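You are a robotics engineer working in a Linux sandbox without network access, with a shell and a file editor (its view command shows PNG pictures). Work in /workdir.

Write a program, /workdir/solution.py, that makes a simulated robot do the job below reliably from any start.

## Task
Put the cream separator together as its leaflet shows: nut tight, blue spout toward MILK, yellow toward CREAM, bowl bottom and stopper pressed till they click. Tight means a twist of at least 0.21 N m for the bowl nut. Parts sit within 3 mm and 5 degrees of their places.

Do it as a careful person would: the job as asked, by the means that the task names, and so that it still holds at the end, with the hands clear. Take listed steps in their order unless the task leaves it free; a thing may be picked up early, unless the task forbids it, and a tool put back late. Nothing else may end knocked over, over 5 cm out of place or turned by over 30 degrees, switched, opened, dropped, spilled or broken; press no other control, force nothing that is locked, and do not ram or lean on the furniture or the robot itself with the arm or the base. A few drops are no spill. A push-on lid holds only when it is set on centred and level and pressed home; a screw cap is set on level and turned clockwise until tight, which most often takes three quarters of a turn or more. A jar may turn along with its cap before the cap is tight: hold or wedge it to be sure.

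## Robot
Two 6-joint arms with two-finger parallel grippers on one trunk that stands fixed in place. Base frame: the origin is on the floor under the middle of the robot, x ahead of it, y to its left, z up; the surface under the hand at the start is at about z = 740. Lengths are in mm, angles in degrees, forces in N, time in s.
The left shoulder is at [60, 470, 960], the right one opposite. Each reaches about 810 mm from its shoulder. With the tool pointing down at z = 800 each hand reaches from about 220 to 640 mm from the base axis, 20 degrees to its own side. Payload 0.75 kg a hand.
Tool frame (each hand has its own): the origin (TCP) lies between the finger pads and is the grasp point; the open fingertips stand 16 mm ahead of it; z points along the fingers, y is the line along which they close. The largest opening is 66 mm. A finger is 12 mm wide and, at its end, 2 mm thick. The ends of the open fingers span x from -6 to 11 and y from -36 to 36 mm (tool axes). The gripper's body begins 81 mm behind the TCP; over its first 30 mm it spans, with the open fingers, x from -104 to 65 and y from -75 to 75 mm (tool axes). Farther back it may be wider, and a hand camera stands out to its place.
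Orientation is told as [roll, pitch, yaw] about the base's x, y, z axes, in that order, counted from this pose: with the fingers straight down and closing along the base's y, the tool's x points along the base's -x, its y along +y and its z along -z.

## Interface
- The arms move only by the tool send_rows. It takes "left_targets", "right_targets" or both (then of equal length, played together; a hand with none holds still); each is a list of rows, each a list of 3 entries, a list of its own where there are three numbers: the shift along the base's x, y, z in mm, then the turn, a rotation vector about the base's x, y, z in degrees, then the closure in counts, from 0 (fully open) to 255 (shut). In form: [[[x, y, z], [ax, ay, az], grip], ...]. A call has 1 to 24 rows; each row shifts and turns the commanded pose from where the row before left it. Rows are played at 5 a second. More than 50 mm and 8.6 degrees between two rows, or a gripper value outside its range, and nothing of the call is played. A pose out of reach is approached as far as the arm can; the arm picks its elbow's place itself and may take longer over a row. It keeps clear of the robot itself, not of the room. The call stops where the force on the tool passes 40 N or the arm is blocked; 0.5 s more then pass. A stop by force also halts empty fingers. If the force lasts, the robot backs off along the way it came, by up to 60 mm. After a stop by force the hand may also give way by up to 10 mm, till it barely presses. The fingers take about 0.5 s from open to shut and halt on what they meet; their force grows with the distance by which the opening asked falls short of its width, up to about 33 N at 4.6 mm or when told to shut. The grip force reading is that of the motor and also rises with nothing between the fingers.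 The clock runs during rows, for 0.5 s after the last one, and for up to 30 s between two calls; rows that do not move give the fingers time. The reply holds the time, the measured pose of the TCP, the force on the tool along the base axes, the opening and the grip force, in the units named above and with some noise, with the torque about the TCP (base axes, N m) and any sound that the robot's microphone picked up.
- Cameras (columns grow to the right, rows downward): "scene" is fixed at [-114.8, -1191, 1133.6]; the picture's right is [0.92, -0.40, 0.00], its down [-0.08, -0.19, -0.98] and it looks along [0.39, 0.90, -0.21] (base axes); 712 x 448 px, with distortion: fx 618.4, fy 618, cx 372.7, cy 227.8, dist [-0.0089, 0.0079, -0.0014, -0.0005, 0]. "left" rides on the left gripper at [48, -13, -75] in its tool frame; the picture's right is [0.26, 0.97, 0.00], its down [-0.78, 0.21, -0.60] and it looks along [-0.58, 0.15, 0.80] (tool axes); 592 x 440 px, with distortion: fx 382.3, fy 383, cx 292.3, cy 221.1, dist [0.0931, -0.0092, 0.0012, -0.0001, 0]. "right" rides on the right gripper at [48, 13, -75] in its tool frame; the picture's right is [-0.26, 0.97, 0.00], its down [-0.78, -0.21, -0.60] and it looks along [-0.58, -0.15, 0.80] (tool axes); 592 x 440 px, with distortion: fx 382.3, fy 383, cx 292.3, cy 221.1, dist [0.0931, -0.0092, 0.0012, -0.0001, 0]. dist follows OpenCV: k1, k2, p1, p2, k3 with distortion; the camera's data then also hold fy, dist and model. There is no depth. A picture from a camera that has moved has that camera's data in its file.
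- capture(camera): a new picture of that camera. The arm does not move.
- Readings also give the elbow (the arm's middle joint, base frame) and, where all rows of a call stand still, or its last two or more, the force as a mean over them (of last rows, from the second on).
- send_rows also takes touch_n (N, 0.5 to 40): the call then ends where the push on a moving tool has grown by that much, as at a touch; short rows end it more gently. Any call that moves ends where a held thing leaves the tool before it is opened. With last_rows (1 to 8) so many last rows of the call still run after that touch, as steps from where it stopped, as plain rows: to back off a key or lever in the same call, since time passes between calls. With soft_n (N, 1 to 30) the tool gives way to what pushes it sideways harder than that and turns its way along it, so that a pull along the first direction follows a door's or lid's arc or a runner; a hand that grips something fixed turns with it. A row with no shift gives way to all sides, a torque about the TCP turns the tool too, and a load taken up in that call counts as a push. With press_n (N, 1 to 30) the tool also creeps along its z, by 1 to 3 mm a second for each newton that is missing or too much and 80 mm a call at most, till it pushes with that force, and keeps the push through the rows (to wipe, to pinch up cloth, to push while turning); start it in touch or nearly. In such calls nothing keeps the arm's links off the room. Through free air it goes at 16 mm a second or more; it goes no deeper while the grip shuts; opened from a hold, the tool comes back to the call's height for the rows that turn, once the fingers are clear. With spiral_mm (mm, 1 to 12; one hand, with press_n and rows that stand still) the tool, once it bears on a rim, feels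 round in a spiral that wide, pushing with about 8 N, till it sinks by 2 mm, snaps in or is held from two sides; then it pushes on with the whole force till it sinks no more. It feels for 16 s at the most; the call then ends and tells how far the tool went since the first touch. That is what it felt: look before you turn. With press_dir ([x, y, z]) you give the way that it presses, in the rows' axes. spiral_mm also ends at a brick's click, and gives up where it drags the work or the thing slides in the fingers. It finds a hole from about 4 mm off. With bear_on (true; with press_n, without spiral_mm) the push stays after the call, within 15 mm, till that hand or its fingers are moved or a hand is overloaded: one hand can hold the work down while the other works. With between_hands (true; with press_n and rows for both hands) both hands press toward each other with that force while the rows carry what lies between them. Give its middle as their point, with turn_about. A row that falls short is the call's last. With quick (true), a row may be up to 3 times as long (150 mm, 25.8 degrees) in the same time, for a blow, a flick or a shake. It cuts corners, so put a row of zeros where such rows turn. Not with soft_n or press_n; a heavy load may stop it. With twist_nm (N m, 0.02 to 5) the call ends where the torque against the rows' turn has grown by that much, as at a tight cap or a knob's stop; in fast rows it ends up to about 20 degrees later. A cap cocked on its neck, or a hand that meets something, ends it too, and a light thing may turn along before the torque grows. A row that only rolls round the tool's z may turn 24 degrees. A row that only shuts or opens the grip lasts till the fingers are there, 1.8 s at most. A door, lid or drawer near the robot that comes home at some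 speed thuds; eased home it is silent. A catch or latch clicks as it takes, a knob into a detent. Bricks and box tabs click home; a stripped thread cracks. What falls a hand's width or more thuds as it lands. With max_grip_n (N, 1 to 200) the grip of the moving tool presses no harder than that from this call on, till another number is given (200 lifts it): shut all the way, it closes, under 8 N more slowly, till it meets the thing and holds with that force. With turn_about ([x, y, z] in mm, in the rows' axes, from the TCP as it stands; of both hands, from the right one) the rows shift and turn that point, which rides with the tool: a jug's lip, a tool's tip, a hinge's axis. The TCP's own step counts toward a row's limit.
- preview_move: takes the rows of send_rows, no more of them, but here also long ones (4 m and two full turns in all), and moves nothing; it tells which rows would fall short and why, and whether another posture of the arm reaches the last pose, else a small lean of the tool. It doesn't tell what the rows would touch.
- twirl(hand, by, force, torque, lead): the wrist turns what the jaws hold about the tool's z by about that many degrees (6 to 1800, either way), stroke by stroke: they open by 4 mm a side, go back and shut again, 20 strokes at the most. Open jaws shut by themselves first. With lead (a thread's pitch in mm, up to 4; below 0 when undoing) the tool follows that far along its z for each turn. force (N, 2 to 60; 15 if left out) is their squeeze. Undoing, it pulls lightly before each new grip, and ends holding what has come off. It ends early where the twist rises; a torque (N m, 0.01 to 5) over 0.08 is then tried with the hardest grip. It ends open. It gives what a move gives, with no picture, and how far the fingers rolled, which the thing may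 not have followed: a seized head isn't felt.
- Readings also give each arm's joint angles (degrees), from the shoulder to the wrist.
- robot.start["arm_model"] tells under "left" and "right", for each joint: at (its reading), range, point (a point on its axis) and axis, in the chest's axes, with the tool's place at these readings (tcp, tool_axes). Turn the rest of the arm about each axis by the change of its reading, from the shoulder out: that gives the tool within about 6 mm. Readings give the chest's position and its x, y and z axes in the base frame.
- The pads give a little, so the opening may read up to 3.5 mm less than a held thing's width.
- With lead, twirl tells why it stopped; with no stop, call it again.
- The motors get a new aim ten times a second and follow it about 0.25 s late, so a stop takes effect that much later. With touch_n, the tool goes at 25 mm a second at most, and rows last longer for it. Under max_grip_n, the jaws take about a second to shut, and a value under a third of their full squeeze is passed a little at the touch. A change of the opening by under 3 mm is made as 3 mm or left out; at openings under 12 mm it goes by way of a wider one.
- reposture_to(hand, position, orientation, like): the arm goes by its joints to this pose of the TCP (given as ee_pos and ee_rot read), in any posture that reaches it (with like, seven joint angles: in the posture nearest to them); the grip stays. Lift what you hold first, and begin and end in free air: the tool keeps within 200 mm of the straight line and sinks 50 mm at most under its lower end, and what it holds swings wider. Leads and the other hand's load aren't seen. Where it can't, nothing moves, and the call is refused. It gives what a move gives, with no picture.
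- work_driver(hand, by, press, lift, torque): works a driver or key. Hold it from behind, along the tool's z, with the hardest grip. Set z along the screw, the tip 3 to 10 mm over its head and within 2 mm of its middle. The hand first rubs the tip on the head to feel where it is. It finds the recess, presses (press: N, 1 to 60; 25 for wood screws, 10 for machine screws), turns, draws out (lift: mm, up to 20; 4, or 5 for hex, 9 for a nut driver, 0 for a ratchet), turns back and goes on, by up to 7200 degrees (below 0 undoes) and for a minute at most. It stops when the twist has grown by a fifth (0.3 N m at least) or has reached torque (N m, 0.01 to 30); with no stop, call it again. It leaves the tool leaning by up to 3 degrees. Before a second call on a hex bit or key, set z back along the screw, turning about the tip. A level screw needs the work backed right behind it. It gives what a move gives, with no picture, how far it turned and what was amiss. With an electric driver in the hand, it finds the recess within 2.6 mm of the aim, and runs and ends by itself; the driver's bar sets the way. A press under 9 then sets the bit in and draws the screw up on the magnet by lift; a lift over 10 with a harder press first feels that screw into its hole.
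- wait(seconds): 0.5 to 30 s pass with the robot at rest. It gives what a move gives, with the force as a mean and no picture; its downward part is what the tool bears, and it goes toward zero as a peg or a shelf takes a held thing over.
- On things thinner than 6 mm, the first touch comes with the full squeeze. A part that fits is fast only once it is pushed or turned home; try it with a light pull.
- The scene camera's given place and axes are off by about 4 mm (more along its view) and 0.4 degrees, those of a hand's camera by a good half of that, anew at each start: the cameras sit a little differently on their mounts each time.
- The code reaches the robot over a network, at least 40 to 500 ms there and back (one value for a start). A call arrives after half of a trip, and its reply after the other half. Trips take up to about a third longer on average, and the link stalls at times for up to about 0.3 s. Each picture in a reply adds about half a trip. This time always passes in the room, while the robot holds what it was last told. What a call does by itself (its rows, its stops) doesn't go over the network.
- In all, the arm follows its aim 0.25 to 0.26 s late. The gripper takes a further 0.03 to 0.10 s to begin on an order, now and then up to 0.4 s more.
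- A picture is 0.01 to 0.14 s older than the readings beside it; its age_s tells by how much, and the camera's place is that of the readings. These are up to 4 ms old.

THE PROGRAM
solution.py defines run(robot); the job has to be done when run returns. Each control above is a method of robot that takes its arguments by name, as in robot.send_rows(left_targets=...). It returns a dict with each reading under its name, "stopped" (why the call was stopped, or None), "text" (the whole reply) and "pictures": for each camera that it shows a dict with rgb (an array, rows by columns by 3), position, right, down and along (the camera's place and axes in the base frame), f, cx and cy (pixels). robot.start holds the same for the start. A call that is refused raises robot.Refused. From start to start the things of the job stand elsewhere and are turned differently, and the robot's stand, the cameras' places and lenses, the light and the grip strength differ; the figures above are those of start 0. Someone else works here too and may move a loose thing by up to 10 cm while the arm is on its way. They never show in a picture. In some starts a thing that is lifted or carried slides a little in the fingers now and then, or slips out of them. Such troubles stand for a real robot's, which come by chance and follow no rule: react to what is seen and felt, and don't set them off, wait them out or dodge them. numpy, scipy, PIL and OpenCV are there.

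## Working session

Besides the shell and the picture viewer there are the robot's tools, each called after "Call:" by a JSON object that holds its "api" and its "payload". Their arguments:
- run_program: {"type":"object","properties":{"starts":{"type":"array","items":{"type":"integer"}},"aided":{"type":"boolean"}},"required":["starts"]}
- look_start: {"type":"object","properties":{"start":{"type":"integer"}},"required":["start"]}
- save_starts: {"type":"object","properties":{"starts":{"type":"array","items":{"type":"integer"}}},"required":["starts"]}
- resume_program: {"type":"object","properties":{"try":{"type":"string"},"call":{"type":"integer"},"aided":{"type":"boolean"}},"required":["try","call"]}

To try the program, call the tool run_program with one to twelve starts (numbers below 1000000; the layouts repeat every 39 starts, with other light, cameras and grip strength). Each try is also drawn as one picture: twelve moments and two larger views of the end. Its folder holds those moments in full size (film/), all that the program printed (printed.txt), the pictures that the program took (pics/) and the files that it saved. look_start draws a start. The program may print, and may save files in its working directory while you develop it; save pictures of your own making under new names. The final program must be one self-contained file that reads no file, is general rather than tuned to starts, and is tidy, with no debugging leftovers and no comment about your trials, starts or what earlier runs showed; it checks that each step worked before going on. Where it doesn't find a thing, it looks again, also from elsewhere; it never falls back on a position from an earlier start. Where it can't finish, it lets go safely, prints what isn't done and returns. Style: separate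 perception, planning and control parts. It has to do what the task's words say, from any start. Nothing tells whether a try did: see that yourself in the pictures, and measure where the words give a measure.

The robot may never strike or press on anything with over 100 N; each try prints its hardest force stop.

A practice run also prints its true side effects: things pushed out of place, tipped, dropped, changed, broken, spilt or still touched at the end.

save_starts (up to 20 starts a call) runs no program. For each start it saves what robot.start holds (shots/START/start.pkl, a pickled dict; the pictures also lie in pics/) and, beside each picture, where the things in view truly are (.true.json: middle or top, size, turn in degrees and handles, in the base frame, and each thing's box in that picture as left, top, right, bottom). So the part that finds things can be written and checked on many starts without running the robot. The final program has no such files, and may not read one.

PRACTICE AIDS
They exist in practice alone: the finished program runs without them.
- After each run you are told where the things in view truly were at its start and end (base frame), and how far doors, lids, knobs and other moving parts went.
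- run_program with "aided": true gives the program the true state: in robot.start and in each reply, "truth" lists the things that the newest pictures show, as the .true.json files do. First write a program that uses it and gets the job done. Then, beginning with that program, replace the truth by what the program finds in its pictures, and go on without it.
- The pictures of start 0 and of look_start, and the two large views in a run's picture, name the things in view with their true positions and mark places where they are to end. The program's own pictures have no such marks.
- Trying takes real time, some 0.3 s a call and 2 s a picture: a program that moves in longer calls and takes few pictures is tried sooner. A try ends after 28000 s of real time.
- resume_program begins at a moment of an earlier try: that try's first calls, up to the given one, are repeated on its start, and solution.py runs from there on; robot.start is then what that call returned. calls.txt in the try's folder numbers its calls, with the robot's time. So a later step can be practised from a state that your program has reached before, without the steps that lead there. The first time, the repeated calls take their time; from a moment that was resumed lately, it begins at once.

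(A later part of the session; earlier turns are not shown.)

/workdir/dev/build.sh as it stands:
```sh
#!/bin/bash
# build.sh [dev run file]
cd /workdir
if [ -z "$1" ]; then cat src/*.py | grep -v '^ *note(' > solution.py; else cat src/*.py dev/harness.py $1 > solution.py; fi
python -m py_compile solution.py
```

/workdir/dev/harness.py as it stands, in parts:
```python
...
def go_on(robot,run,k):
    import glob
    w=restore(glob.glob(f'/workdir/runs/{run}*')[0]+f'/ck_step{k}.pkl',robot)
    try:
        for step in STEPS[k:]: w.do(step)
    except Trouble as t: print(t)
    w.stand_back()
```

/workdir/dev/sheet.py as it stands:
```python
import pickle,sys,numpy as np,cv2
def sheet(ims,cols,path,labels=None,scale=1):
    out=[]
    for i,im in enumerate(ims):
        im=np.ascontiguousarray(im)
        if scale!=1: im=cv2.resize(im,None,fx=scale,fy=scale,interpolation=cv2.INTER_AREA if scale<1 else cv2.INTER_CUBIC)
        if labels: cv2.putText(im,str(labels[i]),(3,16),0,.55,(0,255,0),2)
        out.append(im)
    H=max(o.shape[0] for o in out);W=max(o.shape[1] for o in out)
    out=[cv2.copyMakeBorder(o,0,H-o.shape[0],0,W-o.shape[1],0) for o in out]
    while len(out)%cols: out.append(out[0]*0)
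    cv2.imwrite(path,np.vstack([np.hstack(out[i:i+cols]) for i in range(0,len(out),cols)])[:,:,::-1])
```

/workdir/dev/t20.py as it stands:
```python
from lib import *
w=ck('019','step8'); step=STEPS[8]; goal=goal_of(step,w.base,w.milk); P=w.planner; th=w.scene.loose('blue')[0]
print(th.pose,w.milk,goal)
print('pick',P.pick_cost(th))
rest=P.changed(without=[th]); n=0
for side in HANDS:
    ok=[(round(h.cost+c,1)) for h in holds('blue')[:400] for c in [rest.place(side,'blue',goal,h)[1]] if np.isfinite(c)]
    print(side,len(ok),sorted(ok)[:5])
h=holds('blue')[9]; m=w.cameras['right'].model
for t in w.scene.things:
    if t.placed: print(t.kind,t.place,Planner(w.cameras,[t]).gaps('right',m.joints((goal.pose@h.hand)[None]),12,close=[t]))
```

```bash
cd /workdir && sed -n 1,330p src/60*
```

```text
# ======================================================================================
# Control: moving about and looking
# ======================================================================================

class Explorer:
    """Both arms with their cameras, and what they know of the table. One arm works at a time."""

    SURVEY = {"right": ((330, -520), (570, -500), (570, -290), (330, -310), (330, -100), (570, -90)),
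              "left": ((330, 260), (600, 300), (540, 170), (570, 0), (330, 50))}

    def __init__(self, robot):
        self.link = Link(robot)
        self.arms = {side: Arm(self.link, side) for side in HANDS}
        self.cameras = {side: Camera(arm.model, robot.start["pictures"][side], arm.read_pose())
                        for side, arm in self.arms.items()}
        self.scene = Scene(list(self.cameras.values()))
        self.side = "left"
        self.load = None

    @property
    def arm(self):
        return self.arms[self.side]

    @property
    def planner(self):
        return Planner(self.cameras, self.scene.things + self.scene.fixtures)

    def travel(self, q):
        arm = self.arm
        arm.refresh()
        if np.isnan(q).any():
            raise Trouble(f"the {self.side} arm can't reach there")
        arm.swing(self.planner.route(self.side, arm.q, q, arm.opening, self.load))

    def go_to(self, hand):
        self.travel(self.arm.model.joints(hand))

    def park(self):
        shoulder = self.arm.model.shoulder
        outwards = 15 * DEG * np.sign(shoulder[1])
        self.go_to(pose(shoulder + [250, 250 * outwards, 10], pointing_down(outwards)))

    def use(self, side):
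        """Takes the other arm out of the way first."""
        if side != self.side:
            self.park()
            self.side = side

    def picture(self):
        data = self.link.call("capture", camera=self.side)["pictures"][self.side]
        return Picture.read(self.cameras[self.side], data, self.arm.opening)

    def look(self):
        picture = self.picture()
        self.scene.update(picture)
        return picture

    def go_see(self, point, distance, sides=HANDS, shun=(), side_on=UP):
        """Takes a camera to where it shows the point; False if there is no such place."""
        postures = {side: self.arms[side].q for side in sides}
        view = self.planner.view(postures, point, distance, shun, side_on)
        if view is not None:
            self.use(view[0])
            self.travel(view[1])
        return view is not None

    def survey(self):
        """Looks over the table, which also calibrates cameras and arms. Returns the pictures."""
        self.scene.fixtures = [Thing("leaflet", shift(600, y, TABLE), None) for y in (-430, 0, 430)]
        pictures = []
        for side, spots in self.SURVEY.items():
            own = [self.picture() for spot in spots if self.go_see(np.r_[spot, TABLE], 310, [side])]
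            self.cameras[side].find_mount(own)
            pictures += own
        self.scene.survey(pictures)
        return pictures

    def search(self, kinds, views):
        """Looks from place after place until no thing of these kinds is missing. Returns the pictures."""
        pictures = []
        for done in range(views):
            if not set(kinds) & set(self.scene.missing()):
                break
            spot = self.scene.likeliest_spot()
            note("search", missing=self.scene.missing(), spot=spot)
            if self.go_see(spot, (270, 220)[done % 2], shun=[picture.eye[:3, 3] for picture in pictures]):
                pictures.append(self.look())
                note("searched", missing=self.scene.missing(), draw=(pictures[-1], [(t.shape, t.pose) for t in self.scene.things if t.shown_in(pictures[-1])]))
            self.scene.rule_out(spot)
        return pictures


# ======================================================================================
# Control: taking, lowering and letting go
# ======================================================================================

class Handler(Explorer):
    """Handles parts. The load is the held part's kind and its pose in the hand frame."""

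    def __init__(self, robot):
        super().__init__(robot)
        self.grip = None
        self.clear_height = 0.0

    @property
    def load_pose(self):
        return self.arm.pose @ self.load[1]

    @property
    def foot(self):
        return self.load[1][:3, 3]

    @property
    def height(self):
        return self.load_pose[2, 3] - TABLE

    def hand_for(self, at):
        return at @ inverse(self.load[1])

    def _set_load(self, load):
        self.load, self.scene.in_hand = load, load and load[0]

    def _feels_load(self):
        return -4 < self.arm.opening - self.grip.width < 2.5 and self.arm.opening > 0.25 * self.grip.width

    def take(self, thing, carry):
        self.use(carry.side)
        arm, self.grip = self.arm, carry.grip
        self.go_to(thing.pose @ carry.pick @ shift(z=-APPROACH))
        thing = self._sight_before_grip(thing)
        arm.set_opening(carry.grip.wide)
        arm.line(thing.pose @ carry.pick @ shift(z=-24))
        thing = self._sight_before_grip(thing, sure=True)
        goal = thing.pose @ carry.pick
        for back in (12, 5):
            arm.line(goal @ shift(z=-back))
        arm.settle(goal, across=1.3)
        note("at grip", miss=difference(arm.pose, goal))
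        self.scene.remove(thing)
        self._set_load((thing.kind, inverse(arm.pose) @ thing.pose))
        self.clear_height = thing.place[2] - TABLE + 25
        arm.set_opening(0)
        note("closed", miss=difference(arm.pose, goal), opening=arm.opening, width=carry.grip.width, f=arm.force)
        if not self._feels_load():
            raise Trouble(f"the fingers closed to {arm.opening:.1f} mm")
        self._set_load((thing.kind, inverse(arm.pose) @ thing.pose))
        arm.line(shift(z=25) @ goal)
        self.inspect()

    def _sight_before_grip(self, thing, sure=False):
        picture = self.look()
        note("before grip", there=thing in self.scene.things, fresh=thing.shown_in(picture), s=thing.sightings[-1].support, share=thing.sightings[-1].share, off=axis_difference(thing.sightings[-1].pose, thing.pose), votes=thing.votes.max(), draw=(picture, [(thing.shape, thing.pose)]))
        if thing.shown_in(picture):
            return self.scene.renew(thing)
        if not sure or thing not in self.scene.things:
            self.scene.remove(thing)
            self.scene.suspect(thing.place)
            raise Trouble("the part isn't where it was")
        return thing

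    def inspect(self):
        """Finds how the load lies in the hand, and refines the scene with the same picture."""
        picture, (kind, in_hand) = self.picture(), self.load
        seen = self._feels_load() and find_held(picture, Thing(kind, self.arm.model.hand_pose(picture.q) @ in_hand, None))
        if not seen:
            raise Trouble("the part doesn't show in the hand")
        self._set_load((kind, seen.in_hand))
        self.scene.update(picture, [Thing(kind, seen.pose, None)])

    def sink(self, at, step=8.0):
        """Lowers the load to a pose, or until something bears it. Returns how far above that it stays."""
        tries = 0
        while tries < 2 and (above := self.load_pose[2, 3] - at[2, 3]) > 0.7:
            self.arm.line(self.hand_for(shift(z=max(above - step, 0) - 1) @ at), step=4, free=False)
            note("in", miss=difference(self.load_pose, at), f=self.arm.force)
            tries = tries + 1 if above - (self.load_pose[2, 3] - at[2, 3]) < 1 else 0
        return self.load_pose[2, 3] - at[2, 3]

    def lift_clear(self):
        """Draws the load straight up, off what it was set on."""
        at = self.load_pose
        for z in np.arange(12, self.clear_height - self.height + 12, 12):
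            self.arm.line(self.hand_for(shift(z=min(z, self.clear_height + TABLE - at[2, 3])) @ at), step=6, free=False)

    def let_go(self):
        arm = self.arm
        arm.relax()
        arm.set_opening(self.grip.narrow)
        self._set_load(None)
        self.back_off()

    def back_off(self):
        arm = self.arm
        hand = arm.pose
        for back in (8, 20, 45):
            arm.line(hand @ shift(z=-back))
        arm.set_opening(arm.FULL_OPENING)

    def set_down(self, spot, place):
        """Sets the load on the table, with the hand about at the pose place on it."""
        kind, hand = self.load[0], spot.pose @ place

        def aim():
            return spot.pose if SHAPES[kind].blocks else aimed(pose(spot.pose[:3, 3], hand @ self.load[1]), spot.pose[:3, 2])

        self.go_to(self.hand_for(shift(z=spot.above) @ aim()))
        self.clear_height = self.height
        self.inspect()
        self.arm.line(self.hand_for(shift(z=14) @ aim()))
        self.arm.line(self.hand_for(shift(z=5) @ aim()))
        if self.sink(aim()) > 4:
            raise Trouble("something lies where the part was to be set down")
        thing = Thing.on_table(kind, self.load_pose)
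        thing.pose = aimed(self.load_pose, thing.pose[:3, 2])
        self.let_go()
        self.scene.things.append(thing)
        if not thing.shown_in(self.look()):
            self.scene.remove(thing)
            self.scene.suspect(thing.place)

    def press(self, point, forces, lowest=-np.inf):
        """Pushes a point of the hand frame down harder and harder until it clicks; False if it doesn't."""
        arm = self.arm
        self.link.heard.clear()
        for force in forces:
            arm.push(-force * UP, point)
            note("push", F=force, z=apply(arm.pose, point)[2] - TABLE, f=arm.force)
            if self.link.clicked or arm.force[2] > 33 or apply(arm.pose, point)[2] < lowest:
                break
        arm.relax()
        return self.link.clicked


# ======================================================================================
# Control: the assembly
# ======================================================================================

class Assembler(Handler):
    """Works through the leaflet's steps."""

    PITCH = 1.8
    TIGHT = 0.21
    PUSHES = (8, 14, 19, 23, 27, 31, 35, 39)

    def __init__(self, robot):
        super().__init__(robot)
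        self.base = self.milk = self.area = None
        self.topmost = None
        self.has_clicked = False

    # ---------------------------------------------------------------- finding out

    def prepare(self):
        pictures = self.survey()
        pictures += self.search(["base"], 8)
        if not self.scene.all_of("base"):
            raise Trouble("the separator's base isn't to be seen")
        self.base = self.scene.all_of("base")[0]
        self.base.placed = True
        self.scene.fixtures = [find_leaflet(self.base, pictures)]
        pictures += self.search(KINDS, 14)
        self.scene.fixtures += [Thing("rest", pose(np.r_[ring.place[:2], TABLE]), None)
                                for ring in self.scene.all_of("ring")]
        self.area = self.scene.outline()
        for around in np.array([180, 140, 220, 90, 270, 0]) * DEG:
            self.milk = milk_heading(self.base, pictures)
            if self.milk is not None:
                return
            if self.go_see(self.base.place + 25 * UP, 210, side_on=unit(np.array([np.cos(around), np.sin(around), 0.9]))):
                pictures.append(self.look())
        raise Trouble("the label on the base can't be read")

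    def candidates(self, step):
        """The loose things that would do for a step."""
        loose = self.scene.loose(step.kind)
        if step.kind != "disc" or not loose:
            return loose
        if "disc" in self.scene.missing():
            brass = [disc for disc in loose if disc.paleness < 0.35]
        else:
            brass = [min(loose, key=lambda disc: disc.paleness)]
        return [disc for disc in loose if (disc in brass) == ("brass" in step.name)]

    def seat(self, step):
        """The pose of a step's part at home, on the axis of the part that it fits onto."""
        mate = [thing for thing in self.scene.all_of(step.onto) if thing.placed][0]
        off = mate.place - self.base.place
        return shift(*(off - np.clip(off, -0.4, 0.4))[:2]) @ seat_of(step, self.base, self.milk)

    # ---------------------------------------------------------------- fetching

    def fetch(self, step):
        """Takes a step's part so that it can go to its seat, if need be by way of a spot on the table."""
        goal = goal_of(step, self.base, self.milk)
        for hop in range(4):
            self.search([step.kind], 14)
            planner, things = self.planner, self.candidates(step)
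            if not things:
                raise Trouble("the part isn't to be seen")
            carry, thing = min(((planner.carry(thing, goal), thing) for thing in things),
                               key=lambda option: option[0].cost if option[0] else np.inf)
            direct = carry.cost if carry else np.inf
            relay = direct > 3.5 + 2 * hop and planner.relay(thing, goal, self.area, planner)
            note("plan", direct=direct, relay=relay and relay[0], side=carry and carry.side, tilt=carry and np.arccos(-carry.place[2, 2]) / DEG)
            if relay and relay[0] + 2 < direct:
                self.move(thing, *relay[1:])
            elif carry:
                self.take(thing, carry)
                return goal, carry
            else:
                break
        raise Trouble("no arm can bring the part to its place")

    def move(self, thing, spot, carry):
        note("move", kind=thing.kind, start=thing.place, to=spot.pose[:3, 3], side=carry.side, cost=carry.cost)
        self.take(thing, carry)
        self.set_down(spot, carry.place)

    def planner_before(self, step):
        """A planner for the table as it will be when a step is due."""
        earlier = STEPS[len([thing for thing in self.scene.things if thing.placed]) - 1:STEPS.index(step)]
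        stacked = [Thing(other.kind, seat_of(other, self.base, self.milk), None) for other in earlier]
        for thing in stacked:
            thing.placed = True
        used = {other.kind for other in earlier} - {step.kind}
        return self.planner.changed([thing for kind in used for thing in self.scene.loose(kind)], stacked)

    def make_room(self, step):
```

```bash
cd /workdir && sed -n 331,620p src/60*
```

```text
        """Moves away later parts that would be hard to get at once this step's part is on."""
        following = STEPS[STEPS.index(step) + 1:]
        for later in following:
            for thing in self.candidates(later) if later.kind != step.kind else ():
                if np.linalg.norm(thing.place - self.base.place) > 230:
                    continue
                due = self.planner_before(later)
                if due.pick_cost(thing) < 4:
                    continue
                now, then = self.planner.pick_cost(thing), self.planner_before(following[0]).pick_cost(thing)
                note("room", kind=thing.kind, now=now, then=then)
                if now < 3 or now + 0.3 < then:
                    relay = self.planner.relay(thing, goal_of(later, self.base, self.milk), self.area, due)
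                    if relay:
                        self.move(thing, *relay[1:])

    # ---------------------------------------------------------------- fitting

    def insert(self, step, goal, carry):
        """Brings the load over its seat and lowers it onto that, feeling round if it catches on a rim."""
        arm, hand = self.arm, goal.pose @ carry.place
        end = step.seat + step.drop + step.thread

        def aim(height, off=(0, 0)):
            seat = self.seat(step)
            turned = seat if SHAPES[step.kind].blocks else aimed(hand @ self.load[1], UP)
            return pose(np.r_[seat[:2, 3] + off, TABLE + height], turned)

        top = end + goal.above
        self.go_to(self.hand_for(aim(top)))
        self.clear_height = top
        self.inspect()
        for z in sorted({top - 7, *np.arange(step.entry + 8, top - 15, 22)}, reverse=True):
            arm.line(self.hand_for(aim(z)), step=12)
            note("down", z=z, miss=difference(self.load_pose, aim(z)), f=arm.force)
        for off in np.vstack([np.zeros((2, 2)), circle_points(1.5, 0, 4)[:, :2], circle_points(2.5, 0, 6)[:, :2]]):
            self.inspect()
            arm.settle(self.hand_for(aim(step.entry + 2.5, off)), self.foot)
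            note("entry", miss=difference(self.load_pose, aim(step.entry + 2.5)), f=arm.force)
            if step.drop:
                return arm.settle(self.hand_for(aim(end)), self.foot)
            self.sink(aim(max(end, step.entry - 4), off), step=6)
            if self.sink(aim(end)) < (4.5 if step.clicks else 2.5):
                return
            arm.line(self.hand_for(aim(step.entry + 6)), step=6, free=False)
        raise Trouble("the part doesn't go down to its seat")

    def find_seated(self, step, picture):
        """A step's part as the picture shows it on or near its seat, or None."""
        thing = Thing(step.kind, self.seat(step), None)
        others = [other for other in self.scene.things if other.placed and other is not self.topmost]
        tries = twist_grid(*[steps(1.5, 0.75)] * 2, np.arange(-3, 6 + step.thread, 0.75))
        seen = picture.fit(thing.shape, thing.pose, spread(2, 3, 2, 2), tries, others, edges=False)
        note("seated", support=seen and seen.support, share=seen and seen.share, off=seen and axis_difference(seen.pose, thing.pose), draw=(picture, [(thing.shape, seen.pose)] if seen else []))
        if seen is None or seen.support < 0.4:
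            return None
        if thing.shape.blocks:
            thing.pose = seen.pose
            thing.orient(picture)
            note("nozzle", votes=thing.votes.max(), heading=heading(thing.pose[:3, 0]) / DEG)
        thing.pose = aimed(pose(seen.pose[:3, 3], thing.pose), seen.pose[:3, 2])
        return thing

    def sight_seated(self, step):
        """Looks for a step's part on the stack, from where the hand is and then from better places."""
        seat, eyes, found = self.seat(step), [], []
        for attempt in range(3):
            if attempt and not self.go_see(seat[:3, 3] + SHAPES[step.kind].height * UP, 190, shun=eyes):
                break
            picture = self.picture()
            eyes.append(picture.eye[:3, 3])
            thing = self.find_seated(step, picture)
            self.scene.update(picture)
            found += [thing] if thing else []
            if thing and (is_home(thing, seat) or len(found) > 1):
                return thing
        return found[0] if found else None

    # ---------------------------------------------------------------- the nut

    def turn_nut(self, nut, sweep, **options):
        """Turns the hand about the nut's axis, clockwise, and follows the thread."""
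        arm = self.arm
        angles = np.linspace(0, sweep, int(abs(sweep) / (8 * DEG)) + 2)[1:]
        poses = nut.pose @ turn(2, -angles) @ inverse(nut.pose) @ arm.pose
        poses[:, 2, 3] -= self.PITCH * np.maximum(angles, 0) / (2 * np.pi)
        arm.follow(arm.model.joints(poses), free=sweep < 0, **options)

    def nip_up(self, nut, sweep, idle):
        """Turns by small steps until the twist is well over tight or the fingers slip. Returns the twist reached."""
        arm, twists = self.arm, []
        centre = apply(inverse(arm.pose), nut.place)
        for _ in np.arange(0, sweep, 4 * DEG):
            self.turn_nut(nut, 4 * DEG)
            moving = arm.twist
            self.link.call("wait", seconds=0.5)
            twists.append((moving + arm.twist) / 2 - idle)
            slipped = np.linalg.norm((apply(arm.pose, centre) - nut.place)[:2])
            note("nip", twist=twists[-1], slipped=slipped, qslack=arm.slack)
            if twists[-1] > 1.6 * self.TIGHT or slipped > 4 or sum(t > self.TIGHT for t in twists) > 6:
                break
        return max(twists)

    def tighten(self, step):
        """Screws the nut down stroke by stroke."""
        nut, snug, idle = self.find_seated(step, self.picture()), False, [0.06]
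        if nut is None:
            raise Trouble("the nut doesn't show on its thread")
        seat = self.seat(step)
        nut.pose = shift(z=np.clip(nut.place[2] - seat[2, 3], 0, step.thread)) @ seat
        side, hand, sweep = self.planner.stroke(nut)
        note("stroke", side=side, sweep=sweep / DEG, tilt=np.arccos(-hand[2, 2]) / DEG)
        self.use(side)
        arm, self.grip = self.arm, GRIPS["nut"]
        self.go_to(nut.pose @ hand @ shift(z=-45))
        arm.set_opening(self.grip.narrow)
        arm.line(nut.pose @ hand @ shift(z=-15))
        for _ in range(int(10 * 2 * np.pi / sweep)):
            arm.settle(nut.pose @ hand, across=1.2, up=1.2)
            seen = self.find_seated(step, self.picture())
            if seen is not None:
                nut.pose = shift(z=np.clip((seen.place[2] + nut.place[2]) / 2 - seat[2, 3], 0, step.thread)) @ seat
            arm.set_opening(0)
            if not self._feels_load():
                raise Trouble(f"the fingers closed to {arm.opening:.1f} mm")
            start = heading(arm.pose[:3, 1])
            if snug:
                twist, snug = self.nip_up(nut, sweep, np.median(idle)), False
                if twist > 1.2 * self.TIGHT and nut.place[2] < seat[2, 3] + 2.5:
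                    return self.let_go()
            else:
                try:
                    self.turn_nut(nut, sweep, twist_nm=0.18)
                    idle.append(arm.twist)
                except Stopped:
                    snug = True
                note("turned", twist=arm.twist, snug=snug, f=arm.force, z=nut.place[2] - TABLE)
            turned = wrap(start - heading(arm.pose[:3, 1]) - sweep / 2) + sweep / 2
            nut.pose = shift(z=max(nut.place[2] - self.PITCH * turned / (2 * np.pi) - seat[2, 3], 0)) @ seat
            arm.relax()
            arm.set_opening(self.grip.narrow)
            self.turn_nut(nut, -turned)
        raise Trouble("the nut doesn't get tight")

    # ---------------------------------------------------------------- the job

    def poke(self, top, forces, yaws=TURNS):
        """Presses on a point of a part on the stack with the shut fingers. Returns whether that clicked."""
        side, hand = self.planner.poke(top, yaws)
        self.use(side)
        arm = self.arm
        arm.set_opening(0)
        self.go_to(shift(z=35) @ hand)
        arm.line(shift(z=12) @ hand)
        arm.settle(shift(z=4) @ hand)
        arm.line(shift(z=-2) @ hand, free=False)
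        clicked = self.press(apply(inverse(hand), top), forces)
        for z in (10, 35):
            arm.line(shift(z=z) @ hand, free=z > 10)
        arm.set_opening(arm.FULL_OPENING)
        return clicked

    def press_round(self, ring):
        """Presses the ring down at its highest place and at two more."""
        highest = heading(-ring.pose[:3, 2])
        for angle in highest + np.array([0, 110, -110]) * DEG:
            radius = GRIPS["ring"].radius + 0.7
            top = apply(pose(ring.place) @ turn(2, angle), np.array([radius, 0, ring.shape.height]))
            self.poke(top, (5, 9), angle + np.array([90, -90]) * DEG)

    def put_on(self, step):
        self.make_room(step)
        self.insert(step, *self.fetch(step))
        if step.clicks:
            self.has_clicked = self.press(self.foot, self.PUSHES, TABLE + step.seat - 3)
        if step.thread:
            self.arm.push(-4 * UP, self.foot)
            self.turn_nut(Thing(step.kind, aimed(self.load_pose, UP), None), 60 * DEG)
        self.let_go()
        self.stack(step)

    def stack(self, step):
        """Enters a step's part in the scene as standing in its seat."""
        self.topmost = Thing(step.kind, self.seat(step), spread(1, 1, 0.5))
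        self.topmost.placed = True
        self.scene.things.append(self.topmost)

    def finish(self, step):
        """Tightens or presses home a part that is on the stack, and checks by sight that it sits in its place."""
        if step.thread:
            self.tighten(step)
        seat, thing = self.seat(step), self.sight_seated(step)
        if thing and step.clicks and not self.has_clicked:
            self.has_clicked = self.poke(apply(thing.pose, thing.shape.height * UP), self.PUSHES)
            if not self.has_clicked:
                raise Trouble("the part doesn't click")
            thing = self.sight_seated(step)
        if thing and step.drop and not is_home(thing, seat):
            self.press_round(thing)
            thing = self.sight_seated(step)
        if not thing or not is_home(thing, seat):
            raise Trouble("the part doesn't show in its seat")

    def free_hand(self):
        """Sets down what the hand holds, or else opens it, and takes it away from things."""
        arm = self.arm
        arm.relax()
        if self.load and self._feels_load():
            self.lift_clear()
            self.inspect()
            spot = self.planner.refuge(self.side, Thing(self.load[0], self.load_pose, None), self.load[1], self.grip, self.area)
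            return self.set_down(*spot)
        self.drop_load()

    def drop_load(self):
        arm = self.arm
        if self.load:
            self.scene.suspect(self.load_pose[:3, 3])
        self._set_load(None)
        if arm.opening < arm.FULL_OPENING - 2:
            arm.set_opening(max(arm.opening, self.grip.narrow))
            self.back_off()

    def recover(self, step):
        """After a trouble: frees the hand and finds out whether the step's part has stayed on the stack."""
        try:
            self.free_hand()
        except Trouble as trouble:
            print(f"{step.name}: {trouble}")
            self.drop_load()
        if self.topmost is None and step.kind in self.scene.missing():
            self.stack(step)
        if self.topmost is not None:
            thing = self.sight_seated(step)
            if not (thing and (is_home(thing, self.seat(step)) or step.clicks or step.thread or step.drop)):
                self.scene.things.remove(self.topmost)
                self.topmost = None
                if thing:
                    self.scene.add_loose(thing)
                else:
                    self.scene.suspect(self.base.place)

    def do(self, step):
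        self.topmost, self.has_clicked = None, False
        for attempt in range(7):
            try:
                if attempt:
                    self.recover(step)
                if self.topmost is None:
                    self.put_on(step)
                return self.finish(step)
            except Trouble as trouble:
                print(f"{step.name}: {trouble}")
                note("TROUBLE", why=str(trouble))
        raise Trouble(f"gave up on the {step.name}")

    def stand_back(self):
        """Lets go of everything and takes both hands away."""
        for action in (self.free_hand, self.drop_load, self.park):
            try:
                action()
            except Trouble as trouble:
                print(f"while standing back: {trouble}")


def run(robot):
    assembler, left = Assembler(robot), list(STEPS)
    try:
        assembler.prepare()
        while left:
            assembler.do(left[0])
            left.pop(0)
    except Trouble as trouble:
        print(trouble)
    assembler.stand_back()
    print("Not done: " + ", ".join(step.name for step in left) if left else "The separator is put together.")
```

```bash
cd /workdir && export OMP_NUM_THREADS=1 && cat dev/lib.py && cd dev && time python t20.py
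```

```text
import sys,glob,pickle,json,time
sys.path.insert(0,'/workdir/dev')
from sheet import sheet
from prof import NAMES, objects
for f in sorted(glob.glob('/workdir/src/*.py')):
    exec(compile(open(f).read(),f,'exec'))
np.set_printoptions(precision=2,suppress=True,linewidth=220)
def truth(s):
    T={}
    for f in glob.glob(f'/workdir/shots/{s%39}/pics/*.true.json'):
        for t in json.load(open(f))['things']: T[(t['name'],tuple(t['centre']))]=t
    return list(T.values())
def read_pose(st,h):
    return pose(st[h+'_ee_pos'],Rotation.from_euler('xyz',st[h+'_ee_rot'],degrees=True).as_matrix())@pointing_down()
def load(path):
    L=pickle.load(open(path,'rb')); st=L['start']; cams={}
    for h in HANDS:
        cams[h]=Camera(ArmModel(st['arm_model'][h],np.array(st['chest position'])),st['pictures'][h],read_pose(st,h))
    P=[Picture.read(cams[e['cam']],e['pic'],e['state'][e['cam']+'_opening']) for e in L['log'] if 'pic' in e]
    return L,cams,P
def draw(p,items,s=1,mask=False):
    im=p.rgb.astype(np.uint8)
    if mask: im=im.copy(); im[p.usable==0,2]=120
    im=cv2.resize(im,None,fx=s,fy=s,interpolation=cv2.INTER_CUBIC)
    for it in items:
        shape,at=it[:2]; col=it[2] if len(it)>2 else (0,255,255)
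        X,_,_=p.contour(shape,at,4,())
        for u,v in (p.pixels(apply(at,X))+.5)*s-.5: cv2.circle(im,(int(round(u)),int(round(v))),1 if s>2 else 0,col,-1)
    return im[::-1,::-1]
exec(compile(open('/workdir/dev/harness.py').read(),'harness','exec'))
def note(what,draw=None,**k): print(what,k)
def calls(run):
    f=open(glob.glob(f'/workdir/runs/{run}*')[0]+'/calls.pkl','rb'); out=[]
    while True:
        try: out.append(pickle.load(f))
        except EOFError: return out
def pics(run,w,a=0,b=10**9):
    return {n:Picture.read(w.cameras[x['camera']],k['pic'],k['state'][x['camera']+'_opening']) for n,c,x,k in calls(run) if c=='capture' and a<=n<=b}
def ck(run,name): return restore(glob.glob(f'/workdir/runs/{run}*')[0]+f'/ck_{name}.pkl')
[[   0.13    0.99   -0.    281.21]
 [  -0.99    0.13    0.   -322.8 ]
 [   0.     -0.      1.    740.04]
 [   0.      0.      0.      1.  ]] 1.5707962830835065 Goal(pose=array([[   0.  ,   -1.  ,    0.  ,  424.68],
       [   1.  ,    0.  ,    0.  , -150.24],
       [   0.  ,    0.  ,    1.  ,  797.99],
       [   0.  ,    0.  ,    0.  ,    1.  ]]), above=117.0, sweep=0.0)
pick 0.000515113087251232
right 378 [np.float64(0.4), np.float64(0.4), np.float64(0.4), np.float64(0.4), np.float64(0.4)]
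left 0 []
base [ 424.68 -150.24  739.99] [58.5]
bottom [ 424.73 -150.33  809.  ] [24.66]
ring [ 424.69 -150.36  817.  ] [43.86]
disc [ 424.59 -150.38  830.  ] [33.04]
disc [ 424.66 -150.35  837.99] [27.02]
disc [ 424.65 -150.32  845.98] [21.03]
disc [ 424.65 -150.27  853.98] [15.7]
hood [ 424.64 -150.26  821.98] [3.64]
nut [ 424.68 -150.25  886.99] [14.4]
real	0m2.042s
user	0m1.925s
sys	0m0.056s
```

View /workdir/start0/pics/000_scene.png

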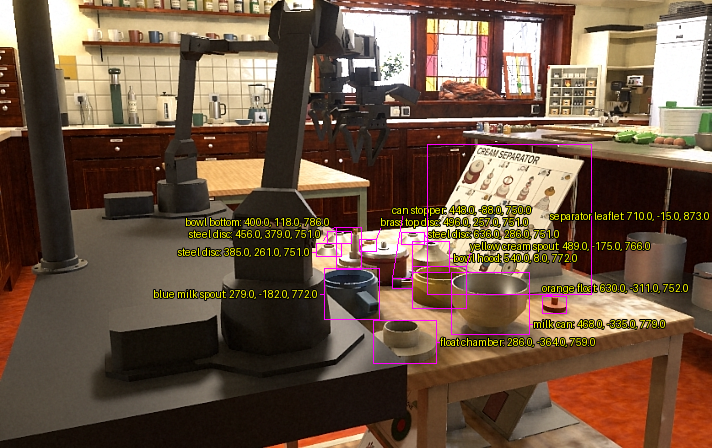

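```bash
cd /workdir && grep -n "checkpoint" runs/019_start2/notes.txt; cat > dev/e13.py <<'EOF'


def run(robot): go_on(robot,'019',8)
EOF
dev/build.sh dev/e13.py
```

```text
10:[190] checkpoint step2 call=190 t=333.23
29:[220] checkpoint step3 call=220 t=397.28
57:[278] checkpoint step4 call=278 t=503.23
84:[332] checkpoint step5 call=332 t=609.60
110:[386] checkpoint step6 call=386 t=705.01
128:[415] checkpoint step7 call=415 t=757.18
185:[581] checkpoint step8 call=581 t=1373.29
```

Call:
{"api": "resume_program", "payload": {"try": "019_start2", "call": 581}}

```text
start 2: the program ran to its end; ended at 1326 s after 352 calls; force stops 0; side effects: none; picture: runs/021_start2/film.png
truly, at the start (base frame, mm): rubber ring middle [309.0, 154.0, 751.0], turned -93.0 degrees; steel disc middle [401.0, 23.0, 751.0], turned -96.0 degrees; steel disc middle [561.0, 125.0, 751.0], turned 25.0 degrees; steel disc middle [671.0, 224.0, 751.0], turned -92.0 degrees; brass top disc middle [452.0, 188.0, 751.0], turned -173.0 degrees; bowl hood middle [519.0, -19.0, 772.0], turned -90.0 degrees; blue milk spout middle [280.0, -347.0, 772.0], turned 97.0 degrees; yellow cream spout middle [421.0, -337.0, 766.0], turned -92.0 degrees; float chamber middle [425.0, -499.0, 759.0], turned -94.0 degrees; orange float middle [543.0, -414.0, 752.0], turned -50.0 degrees; milk can middle [693.0, -481.0, 779.0], turned -77.0 degrees; bowl bottom middle [302.0, -56.0, 786.0], turned -95.0 degrees; bowl nut middle [559.0, -161.0, 747.0], turned -56.0 degrees; can stopper middle [280.0, -215.0, 750.0], turned -123.0 degrees; ring rest middle [309.0, 154.0, 744.0], turned -93.0 degrees; stopper holder middle [260.0, -150.0, 751.0], turned -90.0 degrees
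truly, at the end (base frame, mm): blue milk spout middle [420.0, -126.0, 830.0], turned -87.0 degrees; yellow cream spout middle [420.0, -175.0, 882.0], turned -89.0 degrees; float chamber middle [421.0, -151.0, 921.0], turned -43.0 degrees; milk can middle [422.0, -151.0, 968.0], turned 42.0 degrees; can stopper middle [385.0, -443.0, 750.0], turned -58.0 degrees
stopper: the right arm has no clear way
stopper: there is no spot to set the part down
stopper: the part doesn't click
stopper: the right arm has no clear way
stopper: the right arm has no clear way
stopper: the right arm has no clear way
stopper: the right arm has no clear way
stopper: the right arm has no clear way
gave up on the stopper
```

```bash
cd /workdir && cut -c1-220 runs/021_start2/notes.txt
```

```text
[581] checkpoint step8 call=581 t=0.38
[581] ==== blue spout 
[581] plan direct=0.68 relay=False side=right tilt=0.00
[584] before grip there=True fresh=True s=0.69 share=0.81 off=[-0.1   0.04 -0.03 -0.11  0.01  0.  ] votes=1.43
[587] before grip there=True fresh=True s=0.68 share=0.58 off=[ 0.06  0.12 -0.01 -0.06 -0.04  0.  ] votes=1.43
[590] at grip miss=[ 0.41 -0.46 -0.26 -0.06 -0.25 -2.16]
[591] closed miss=[ 0.18 -0.58 -0.87 -0.11 -0.16 -2.06] opening=3.40 width=3.80 f=[-0.3 -0.8  1.8]
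[593] held scores=[0.69 0.66] moved=[-0.42 -0.07 -0.05  0.04  0.23  0.  ]
[596] held scores=[0.73 0.7 ] moved=[ 0.26  0.06 -2.78 -1.06 -0.92  0.  ]
[597] down z=168.00 miss=[ 0.96 -2.58 -1.46 -0.45 -0.02 -0.74] f=[0.7 0.9 0.8]
[598] down z=141.00 miss=[ 0.07 -0.83 -0.32 -0.04  0.04 -0.53] f=[ 0.4 -0.4  0.3]
[599] down z=119.00 miss=[-0.05 -0.59  0.35  0.01 -0.04 -0.34] f=[-0.3  0.2  0.1]
[600] down z=97.00 miss=[ 0.08 -0.1  -0.88 -0.01  0.07 -0.25] f=[-0.4  0.3 -0.2]
[601] down z=75.00 miss=[-0.37 -0.07  0.39  0.01  0.09 -0.17] f=[-0.4  1.2 -0.6]
[602] held scores=[0.55 0.52] moved=[-0.15 -0.32 -0.34 -0.29  0.19 -0.  ]
[603] entry miss=[ 0.11  0.09 -0.29 -0.04 -0.05 -0.15] f=[0.2 0.1 0. ]
[604] in miss=[ 0.66  0.31 -0.8  -0.03 -0.04 -0.03] f=[0.3 0.6 0.9]
[605] in miss=[-0.16  0.88 -0.02  0.01 -0.13  0.09] f=[-0.6 -0.2  3.9]
[612] seated support=0.75 share=0.60 off=[ 1.   -0.27 -0.24 -0.04  0.06  0.  ]
[612] nozzle votes=0.31 heading=93.75
[614] seated support=0.78 share=0.79 off=[ 0.91 -0.48  0.03 -0.32 -0.23  0.  ]
[614] nozzle votes=0.16 heading=93.00
[614] checkpoint step9 call=614 t=77.45
[614] ==== yellow spout 
[614] plan direct=0.01 relay=False side=right tilt=0.00
[616] before grip there=True fresh=True s=0.81 share=0.44 off=[ 0.14  0.03 -0.13  0.24 -0.07  0.  ] votes=2.28
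[619] before grip there=True fresh=True s=0.79 share=0.26 off=[ 0.07  0.18 -0.18  0.24  0.02 -0.  ] votes=2.47
[622] at grip miss=[ 0.25  0.07 -0.29 -0.11 -0.14  0.11]
[623] closed miss=[ 1.4   0.1   0.02 -0.04 -0.33 -0.09] opening=3.20 width=3.80 f=[-2.6  0.7  1.2]
[625] held scores=[0.71 0.67] moved=[ 0.21  0.77  0.16  1.38  0.17 -0.01]
[627] held scores=[0.72 0.69] moved=[-0.15  0.26  0.4   0.32  0.13 -0.  ]
[628] down z=168.00 miss=[ 0.22 -1.26 -1.83 -0.06  0.03  0.15] f=[1.2 1.3 0.5]
[629] down z=153.00 miss=[ 0.19 -0.48 -0.07 -0.19 -0.14  0.21] f=[-0.5  0.3 -0.3]
[630] down z=131.00 miss=[-0.36 -0.55 -0.39 -0.28  0.15 -0.11] f=[-1.   1.2  0.9]
[631] held scores=[0.75 0.72] moved=[-0.07  0.21  0.36  0.21  0.09 -0.  ]
[632] entry miss=[ 0.22  0.15 -0.03  0.19 -0.09 -0.08] f=[-0.1  0.2  0.8]
[633] in miss=[ 0.64  0.12 -0.02  0.06 -0.03 -0.05] f=[ 1.   0.4 -0.2]
[634] in miss=[-0.07 -0.37 -0.61  0.06 -0.03 -0.04] f=[ 0.3 -0.5  5.2]
[641] seated support=0.73 share=0.38 off=[ 0.12 -0.93  0.13 -0.02  0.02  0.  ]
[641] nozzle votes=0.08 heading=-90.00
[641] checkpoint step10 call=641 t=126.15
[641] ==== float chamber 
[641] plan direct=0.00 relay=False side=right tilt=0.00
[643] before grip there=True fresh=True s=0.73 share=0.84 off=[ 0.25 -0.15 -0.19 -0.   -0.02  0.  ] votes=0.00
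[646] before grip there=True fresh=True s=0.71 share=0.83 off=[ 0.23  0.12 -0.08 -0.   -0.03  0.  ] votes=0.00
[649] at grip miss=[ 0.22 -0.13  0.55 -0.08 -0.06 -0.19]
[650] closed miss=[ 0.12 -0.21  0.25  0.01 -0.07 -0.19] opening=55.70 width=55.20 f=[0.2 0.8 4.6]
[652] held scores=[0.67 0.64] moved=[ 0.11 -0.25 -0.76 -0.02 -0.35  0.  ]
[654] held scores=[0.63 0.6 ] moved=[ 0.01  0.02 -0.    0.05 -0.03 -0.  ]
[655] down z=176.00 miss=[-0.08 -0.7  -0.36 -0.2   0.25  0.  ] f=[-0.3 -0.1  1.2]
[656] held scores=[0.63 0.6 ] moved=[-0.01  0.    0.    0.02  0.02 -0.  ]
[661] entry miss=[ 0.75  0.24  3.16  0.31 -0.24 -0.07] f=[-2.1 -1.3 -1.1]
[662] in miss=[ 0.26 -0.63  1.86  0.04 -0.09 -0.14] f=[-0.3  0.3  0.8]
[663] in miss=[ 0.46 -0.63 -1.75  0.04 -0.08 -0.13] f=[0.3 0.4 1.4]
[664] in miss=[ 0.31 -0.18  0.06  0.11 -0.16 -0.12] f=[ 1.3 -0.9  6.8]
[671] seated support=0.73 share=0.84 off=[ 0.77 -1.07  0.13  0.   -0.08  0.  ]
[671] checkpoint step11 call=671 t=178.90
[671] ==== float 
[671] plan direct=0.00 relay=False side=right tilt=0.00
[673] before grip there=True fresh=True s=0.68 share=1.00 off=[ 0.25  0.03 -0.16 -0.01 -0.53 -0.  ] votes=0.00
[676] before grip there=True fresh=True s=0.61 share=0.96 off=[ 0.21  0.03 -0.17 -0.14 -0.46 -0.  ] votes=0.00
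[680] at grip miss=[-0.08 -0.2  -0.45 -0.06  0.    0.03]
[681] closed miss=[-0.17 -0.22 -0.25 -0.16 -0.01  0.03] opening=10.60 width=11.80 f=[ 3.9  0.4 -0.3]
[683] held scores=[0.54 0.52] moved=[-0.09 -0.45 -0.26 -0.96 -1.02  0.  ]
[685] held scores=[0.79 0.76] moved=[-0.06  0.09 -0.09  0.38  0.28  0.  ]
[686] down z=208.00 miss=[ 0.38 -1.3   1.21 -0.18 -0.11  0.28] f=[0.2 0.5 1.2]
[687] held scores=[0.74 0.71] moved=[-0.09  0.03  0.11  0.22  0.19 -0.  ]
[689] entry miss=[ 0.25  0.07 -0.17  0.07 -0.06 -0.19] f=[ 1.4  1.5 -0.9]
[690] in miss=[-0.73  0.73 -0.29 -0.01  0.15  0.23] f=[-0.2 -1.6  0.4]
[691] in miss=[-0.44 -0.14 13.12 -0.15  0.02  0.27] f=[0.5 0.3 0.9]
[692] in miss=[-0.   -0.65  4.61 -0.14  0.17  0.1 ] f=[0.2 0.5 1.1]
[693] in miss=[ 0.23 -0.39  0.41 -0.06  0.09 -0.18] f=[ 0.  -0.6  5.4]
[700] seated support=0.82 share=0.94 off=[ 0.84 -1.17  0.5   0.28 -0.42  0.  ]
[700] checkpoint step12 call=700 t=221.62
[700] ==== milk can 
[700] plan direct=0.58 relay=False side=right tilt=0.00
[702] before grip there=True fresh=True s=0.64 share=0.40 off=[-0.03  0.03 -0.   -0.1  -0.09 -0.  ] votes=0.00
[705] before grip there=True fresh=True s=0.67 share=0.39 off=[-0.22  0.09 -0.28 -0.01 -0.1  -0.  ] votes=0.00
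[708] at grip miss=[ 0.36  0.13  0.63 -0.05  0.04  0.04]
[709] closed miss=[ 0.53  0.25 -0.37  0.04  0.06  0.65] opening=1.10 width=2.50 f=[-2.3  1.3  4.2]
[711] held scores=[0.17 0.44] moved=[-5.25 -2.34 -6.89 -0.07  3.89 -0.01]
[714] held scores=[0.7  0.67] moved=[ 0.15 -1.55  1.71 -0.87 -0.44  0.  ]
[715] down z=208.00 miss=[ 0.3   0.01 -0.05 -0.15 -0.05 -0.24] f=[4.7 3.1 0. ]
[716] held scores=[0.69 0.66] moved=[-0.   -0.01 -0.   -0.01  0.01 -0.  ]
[717] entry miss=[ 0.49 -0.63  0.08  0.2  -0.04 -0.31] f=[ 6.2  2.3 -2.1]
[718] in miss=[ 1.1   0.01  1.3   0.3  -0.21  0.02] f=[ 1.   0.  -0.9]
[719] in miss=[ 0.42 -1.27 -2.13  0.02 -0.15  0.04] f=[ 1.4  0.1 -1.1]
[720] in miss=[ 2.18 -1.56  0.16 -0.06 -0.2  -0.04] f=[ 0.9 -0.3  6.8]
[727] seated support=0.78 share=0.42 off=[ 1.9  -0.74  1.15  0.15 -0.35  0.  ]
[727] checkpoint step13 call=727 t=270.55
[727] ==== stopper 
[727] plan direct=inf relay=4.44 side=None tilt=None
[727] move kind=stopper start=[ 323.79 -235.69  750.53] to=[ 347.51 -462.43  750.53] side=right cost=4.10
[730] before grip there=True fresh=True s=0.69 share=0.59 off=[ 0.24 -0.17  1.03 -0.34 -0.65 -0.03] votes=0.00
[733] before grip there=True fresh=True s=0.63 share=0.71 off=[ 0.11 -0.2   1.09 -0.31 -0.59 -0.14] votes=0.00
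[737] at grip miss=[-0.63  0.57 -0.4   0.03  0.08 -0.31]
[738] closed miss=[-0.84  0.36 -0.5   0.03  0.08 -0.21] opening=6.60 width=8 f=[0.5 0.  4.5]
[740] held scores=[0.64 0.6 ] moved=[-2.1   0.72  0.78 -0.19 -0.37 -0.05]
[743] held scores=[0.62 0.59] moved=[-0.07  0.06  0.07 -0.07  0.11 -0.  ]
[746] in miss=[ 0.71  1.11  0.31 -0.01 -0.02 -0.18] f=[-3.5 -0.7  4.8]
[753] plan direct=0.36 relay=False side=right tilt=50.00
[755] before grip there=True fresh=True s=0.76 share=0.46 off=[ 0.06  0.12  0.03  0.11 -0.17  0.07] votes=0.00
[758] before grip there=True fresh=True s=0.71 share=0.48 off=[-0.4   0.18 -0.1   0.06 -0.1  -0.16] votes=0.00
[761] at grip miss=[ 0.27 -0.25  0.2  -0.11 -0.11  0.22]
[762] closed miss=[-0.44 -0.74 -0.8  -0.16 -0.15  0.09] opening=18.70 width=18.40 f=[-0.4  0.   2.3]
[764] held scores=[0.69 0.62] moved=[-0.52 -0.47 -3.91  0.92 -1.52  0.01]
[764] TROUBLE why=the right arm has no clear way
[767] held scores=[0.7  0.67] moved=[-0.   -0.03 -0.12  0.04 -0.07 -0.02]
[773] seated support=None share=None off=None
[776] seated support=0.85 share=1.00 off=[ 1.51 -0.73 -0.33 -0.04  0.01  0.  ]
[777] seated support=0.84 share=1.00 off=[ 1.51 -0.73 -0.17 -0.04  0.01  0.  ]
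[784] push F=8 z=281.62 f=[-0.4  0.8  0.5]
[785] push F=14 z=267.74 f=[-0.5  0.7  1.4]
[786] push F=19 z=248.72 f=[0.9 0.6 1.8]
[787] push F=23 z=226.54 f=[-0.7 -0.3  0.9]
[788] push F=27 z=219.38 f=[ 1.4  1.  22.3]
[789] push F=31 z=219.29 f=[-2.1  0.  34.4]
[793] TROUBLE why=the part doesn't click
[795] seated support=0.24 share=0.85 off=[ 1.04 -1.52  0.46  0.01  0.21 -0.  ]
[797] seated support=0.25 share=1.00 off=[ 1.61 -1.83  5.8   0.11 -0.06  0.  ]
[799] seated support=0.21 share=0.88 off=[-0.47 -0.38 -2.09 -0.48  0.07  0.  ]
[799] search missing=['stopper'] spot=[ 355. -445.  745.]
[801] searched missing=[]
[801] plan direct=0.33 relay=False side=right tilt=50.00
[803] before grip there=True fresh=True s=0.66 share=0.44 off=[ 0.   -0.15  0.45 -0.22  0.37  0.09] votes=0.00
[806] before grip there=True fresh=True s=0.59 share=0.49 off=[-0.21 -0.01  0.41 -0.3   0.53 -0.15] votes=0.00
[809] at grip miss=[ 0.17  0.15  0.46 -0.12  0.15 -0.03]
[810] closed miss=[-0.4  -0.24 -0.76 -0.12  0.02 -0.06] opening=18.50 width=18.40 f=[2.7 0.8 5. ]
[812] held scores=[0.79 0.77] moved=[-0.54 -0.23 -0.58 -0.42  0.75  0.  ]
[812] TROUBLE why=the right arm has no clear way
[815] held scores=[0.78 0.75] moved=[ 0.02 -0.03  0.16 -0.04  0.08 -0.  ]
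[817] held scores=[0.79 0.76] moved=[ 0.02 -0.01  0.02  0.   -0.01  0.  ]
[820] in miss=[ 0.26  0.43 -0.86 -0.03  0.04 -0.04] f=[-3.2 -1.1  1.6]
[827] plan direct=0.34 relay=False side=right tilt=50.00
[829] before grip there=True fresh=True s=0.76 share=0.45 off=[-0.05  0.05  0.4  -0.1   0.16 -0.04] votes=0.00
[832] before grip there=True fresh=True s=0.74 share=0.49 off=[ 0.07  0.05  0.1  -0.07  0.11 -0.13] votes=0.00
[835] at grip miss=[ 0.39  0.16 -0.07 -0.13  0.1  -0.19]
[836] closed miss=[ 0.09 -0.38 -0.24 -0.24  0.15 -0.13] opening=18.50 width=18.40 f=[0.6 0.8 4.6]
[838] held scores=[0.83 0.66] moved=[-0.19 -0.71 -0.93 -0.07  0.12  0.01]
[838] TROUBLE why=the right arm has no clear way
[841] held scores=[0.84 0.81] moved=[ 0.03 -0.    0.04 -0.    0.01  0.01]
[843] held scores=[0.81 0.65] moved=[ 0.    0.01  0.05 -0.01  0.02  0.  ]
[846] in miss=[ 0.16 -0.79 -0.92 -0.15  0.26  0.01] f=[-4.5 -1.2  4.3]
[853] plan direct=0.34 relay=False side=right tilt=50.00
[855] before grip there=True fresh=True s=0.74 share=0.45 off=[ 0.04  0.31  0.42 -0.14  0.23 -0.02] votes=0.00
[858] before grip there=True fresh=True s=0.70 share=0.48 off=[-0.14  0.27  0.49 -0.1   0.17 -0.08] votes=0.00
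[861] at grip miss=[-0.61 -0.07 -0.26  0.07  0.07 -0.07]
[862] closed miss=[-0.73 -0.28 -0.55  0.01  0.15 -0.07] opening=18.50 width=18.40 f=[0.8 0.6 2.9]
[864] held scores=[0.82 0.79] moved=[-0.43 -0.33 -1.73 -0.01  0.01 -0.  ]
[864] TROUBLE why=the right arm has no clear way
[867] held scores=[0.81 0.78] moved=[-0.01  0.01  0.05 -0.03  0.05 -0.01]
[869] held scores=[0.81 0.68] moved=[ 0.01 -0.01  0.07 -0.    0.01 -0.  ]
[872] in miss=[ 1.03 -0.38 -1.1  -0.04  0.08  0.06] f=[-2.9 -0.4  4.8]
[879] plan direct=0.34 relay=False side=right tilt=50.00
[881] before grip there=True fresh=True s=0.73 share=0.45 off=[ 0.12  0.09  0.72 -0.12  0.19  0.02] votes=0.00
[884] before grip there=True fresh=True s=0.65 share=0.48 off=[-0.02  0.31  0.28 -0.08  0.14 -0.13] votes=0.00
[887] at grip miss=[-0.06 -0.15 -0.3   0.02  0.13 -0.04]
[888] closed miss=[-1.2  -0.41 -1.02  0.03  0.13 -0.34] opening=18.50 width=18.40 f=[2.7 0.6 7.4]
[890] held scores=[0.79 0.74] moved=[-1.09 -0.36 -2.28  0.12 -0.2  -0.  ]
[890] TROUBLE why=the right arm has no clear way
[893] held scores=[0.78 0.75] moved=[-0.01 -0.01 -0.04  0.01 -0.02  0.  ]
[895] held scores=[0.76 0.73] moved=[-0.02 -0.01  0.13 -0.05  0.09  0.01]
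[898] in miss=[ 0.78 -0.06 -1.42 -0.17 -0.09 -0.1 ] f=[-3.9 -0.1  1.8]
[905] plan direct=0.34 relay=False side=right tilt=50.00
[907] before grip there=True fresh=True s=0.74 share=0.44 off=[ 0.11 -0.01  0.46 -0.1   0.16 -0.02] votes=0.00
[910] before grip there=True fresh=True s=0.68 share=0.48 off=[-0.11  0.23  0.47 -0.08  0.12 -0.1 ] votes=0.00
[914] at grip miss=[-0.44 -0.43 -0.09  0.05  0.1  -0.02]
[915] closed miss=[ 0.24  0.32  0.18  0.16  0.05 -0.19] opening=18.60 width=18.40 f=[-3.1 -1.2  1.1]
[917] held scores=[0.78 0.64] moved=[-0.47 -0.43 -0.6  -0.26  0.43 -0.04]
[917] TROUBLE why=the right arm has no clear way
[920] held scores=[0.8  0.65] moved=[-0.01  0.03  0.01  0.01 -0.02 -0.03]
[922] held scores=[0.76 0.67] moved=[-0.02 -0.01 -0.26  0.05 -0.07 -0.01]
[925] in miss=[ 0.83  0.47 -1.24 -0.18  0.02  0.  ] f=[-4.2 -0.8  4.5]
```

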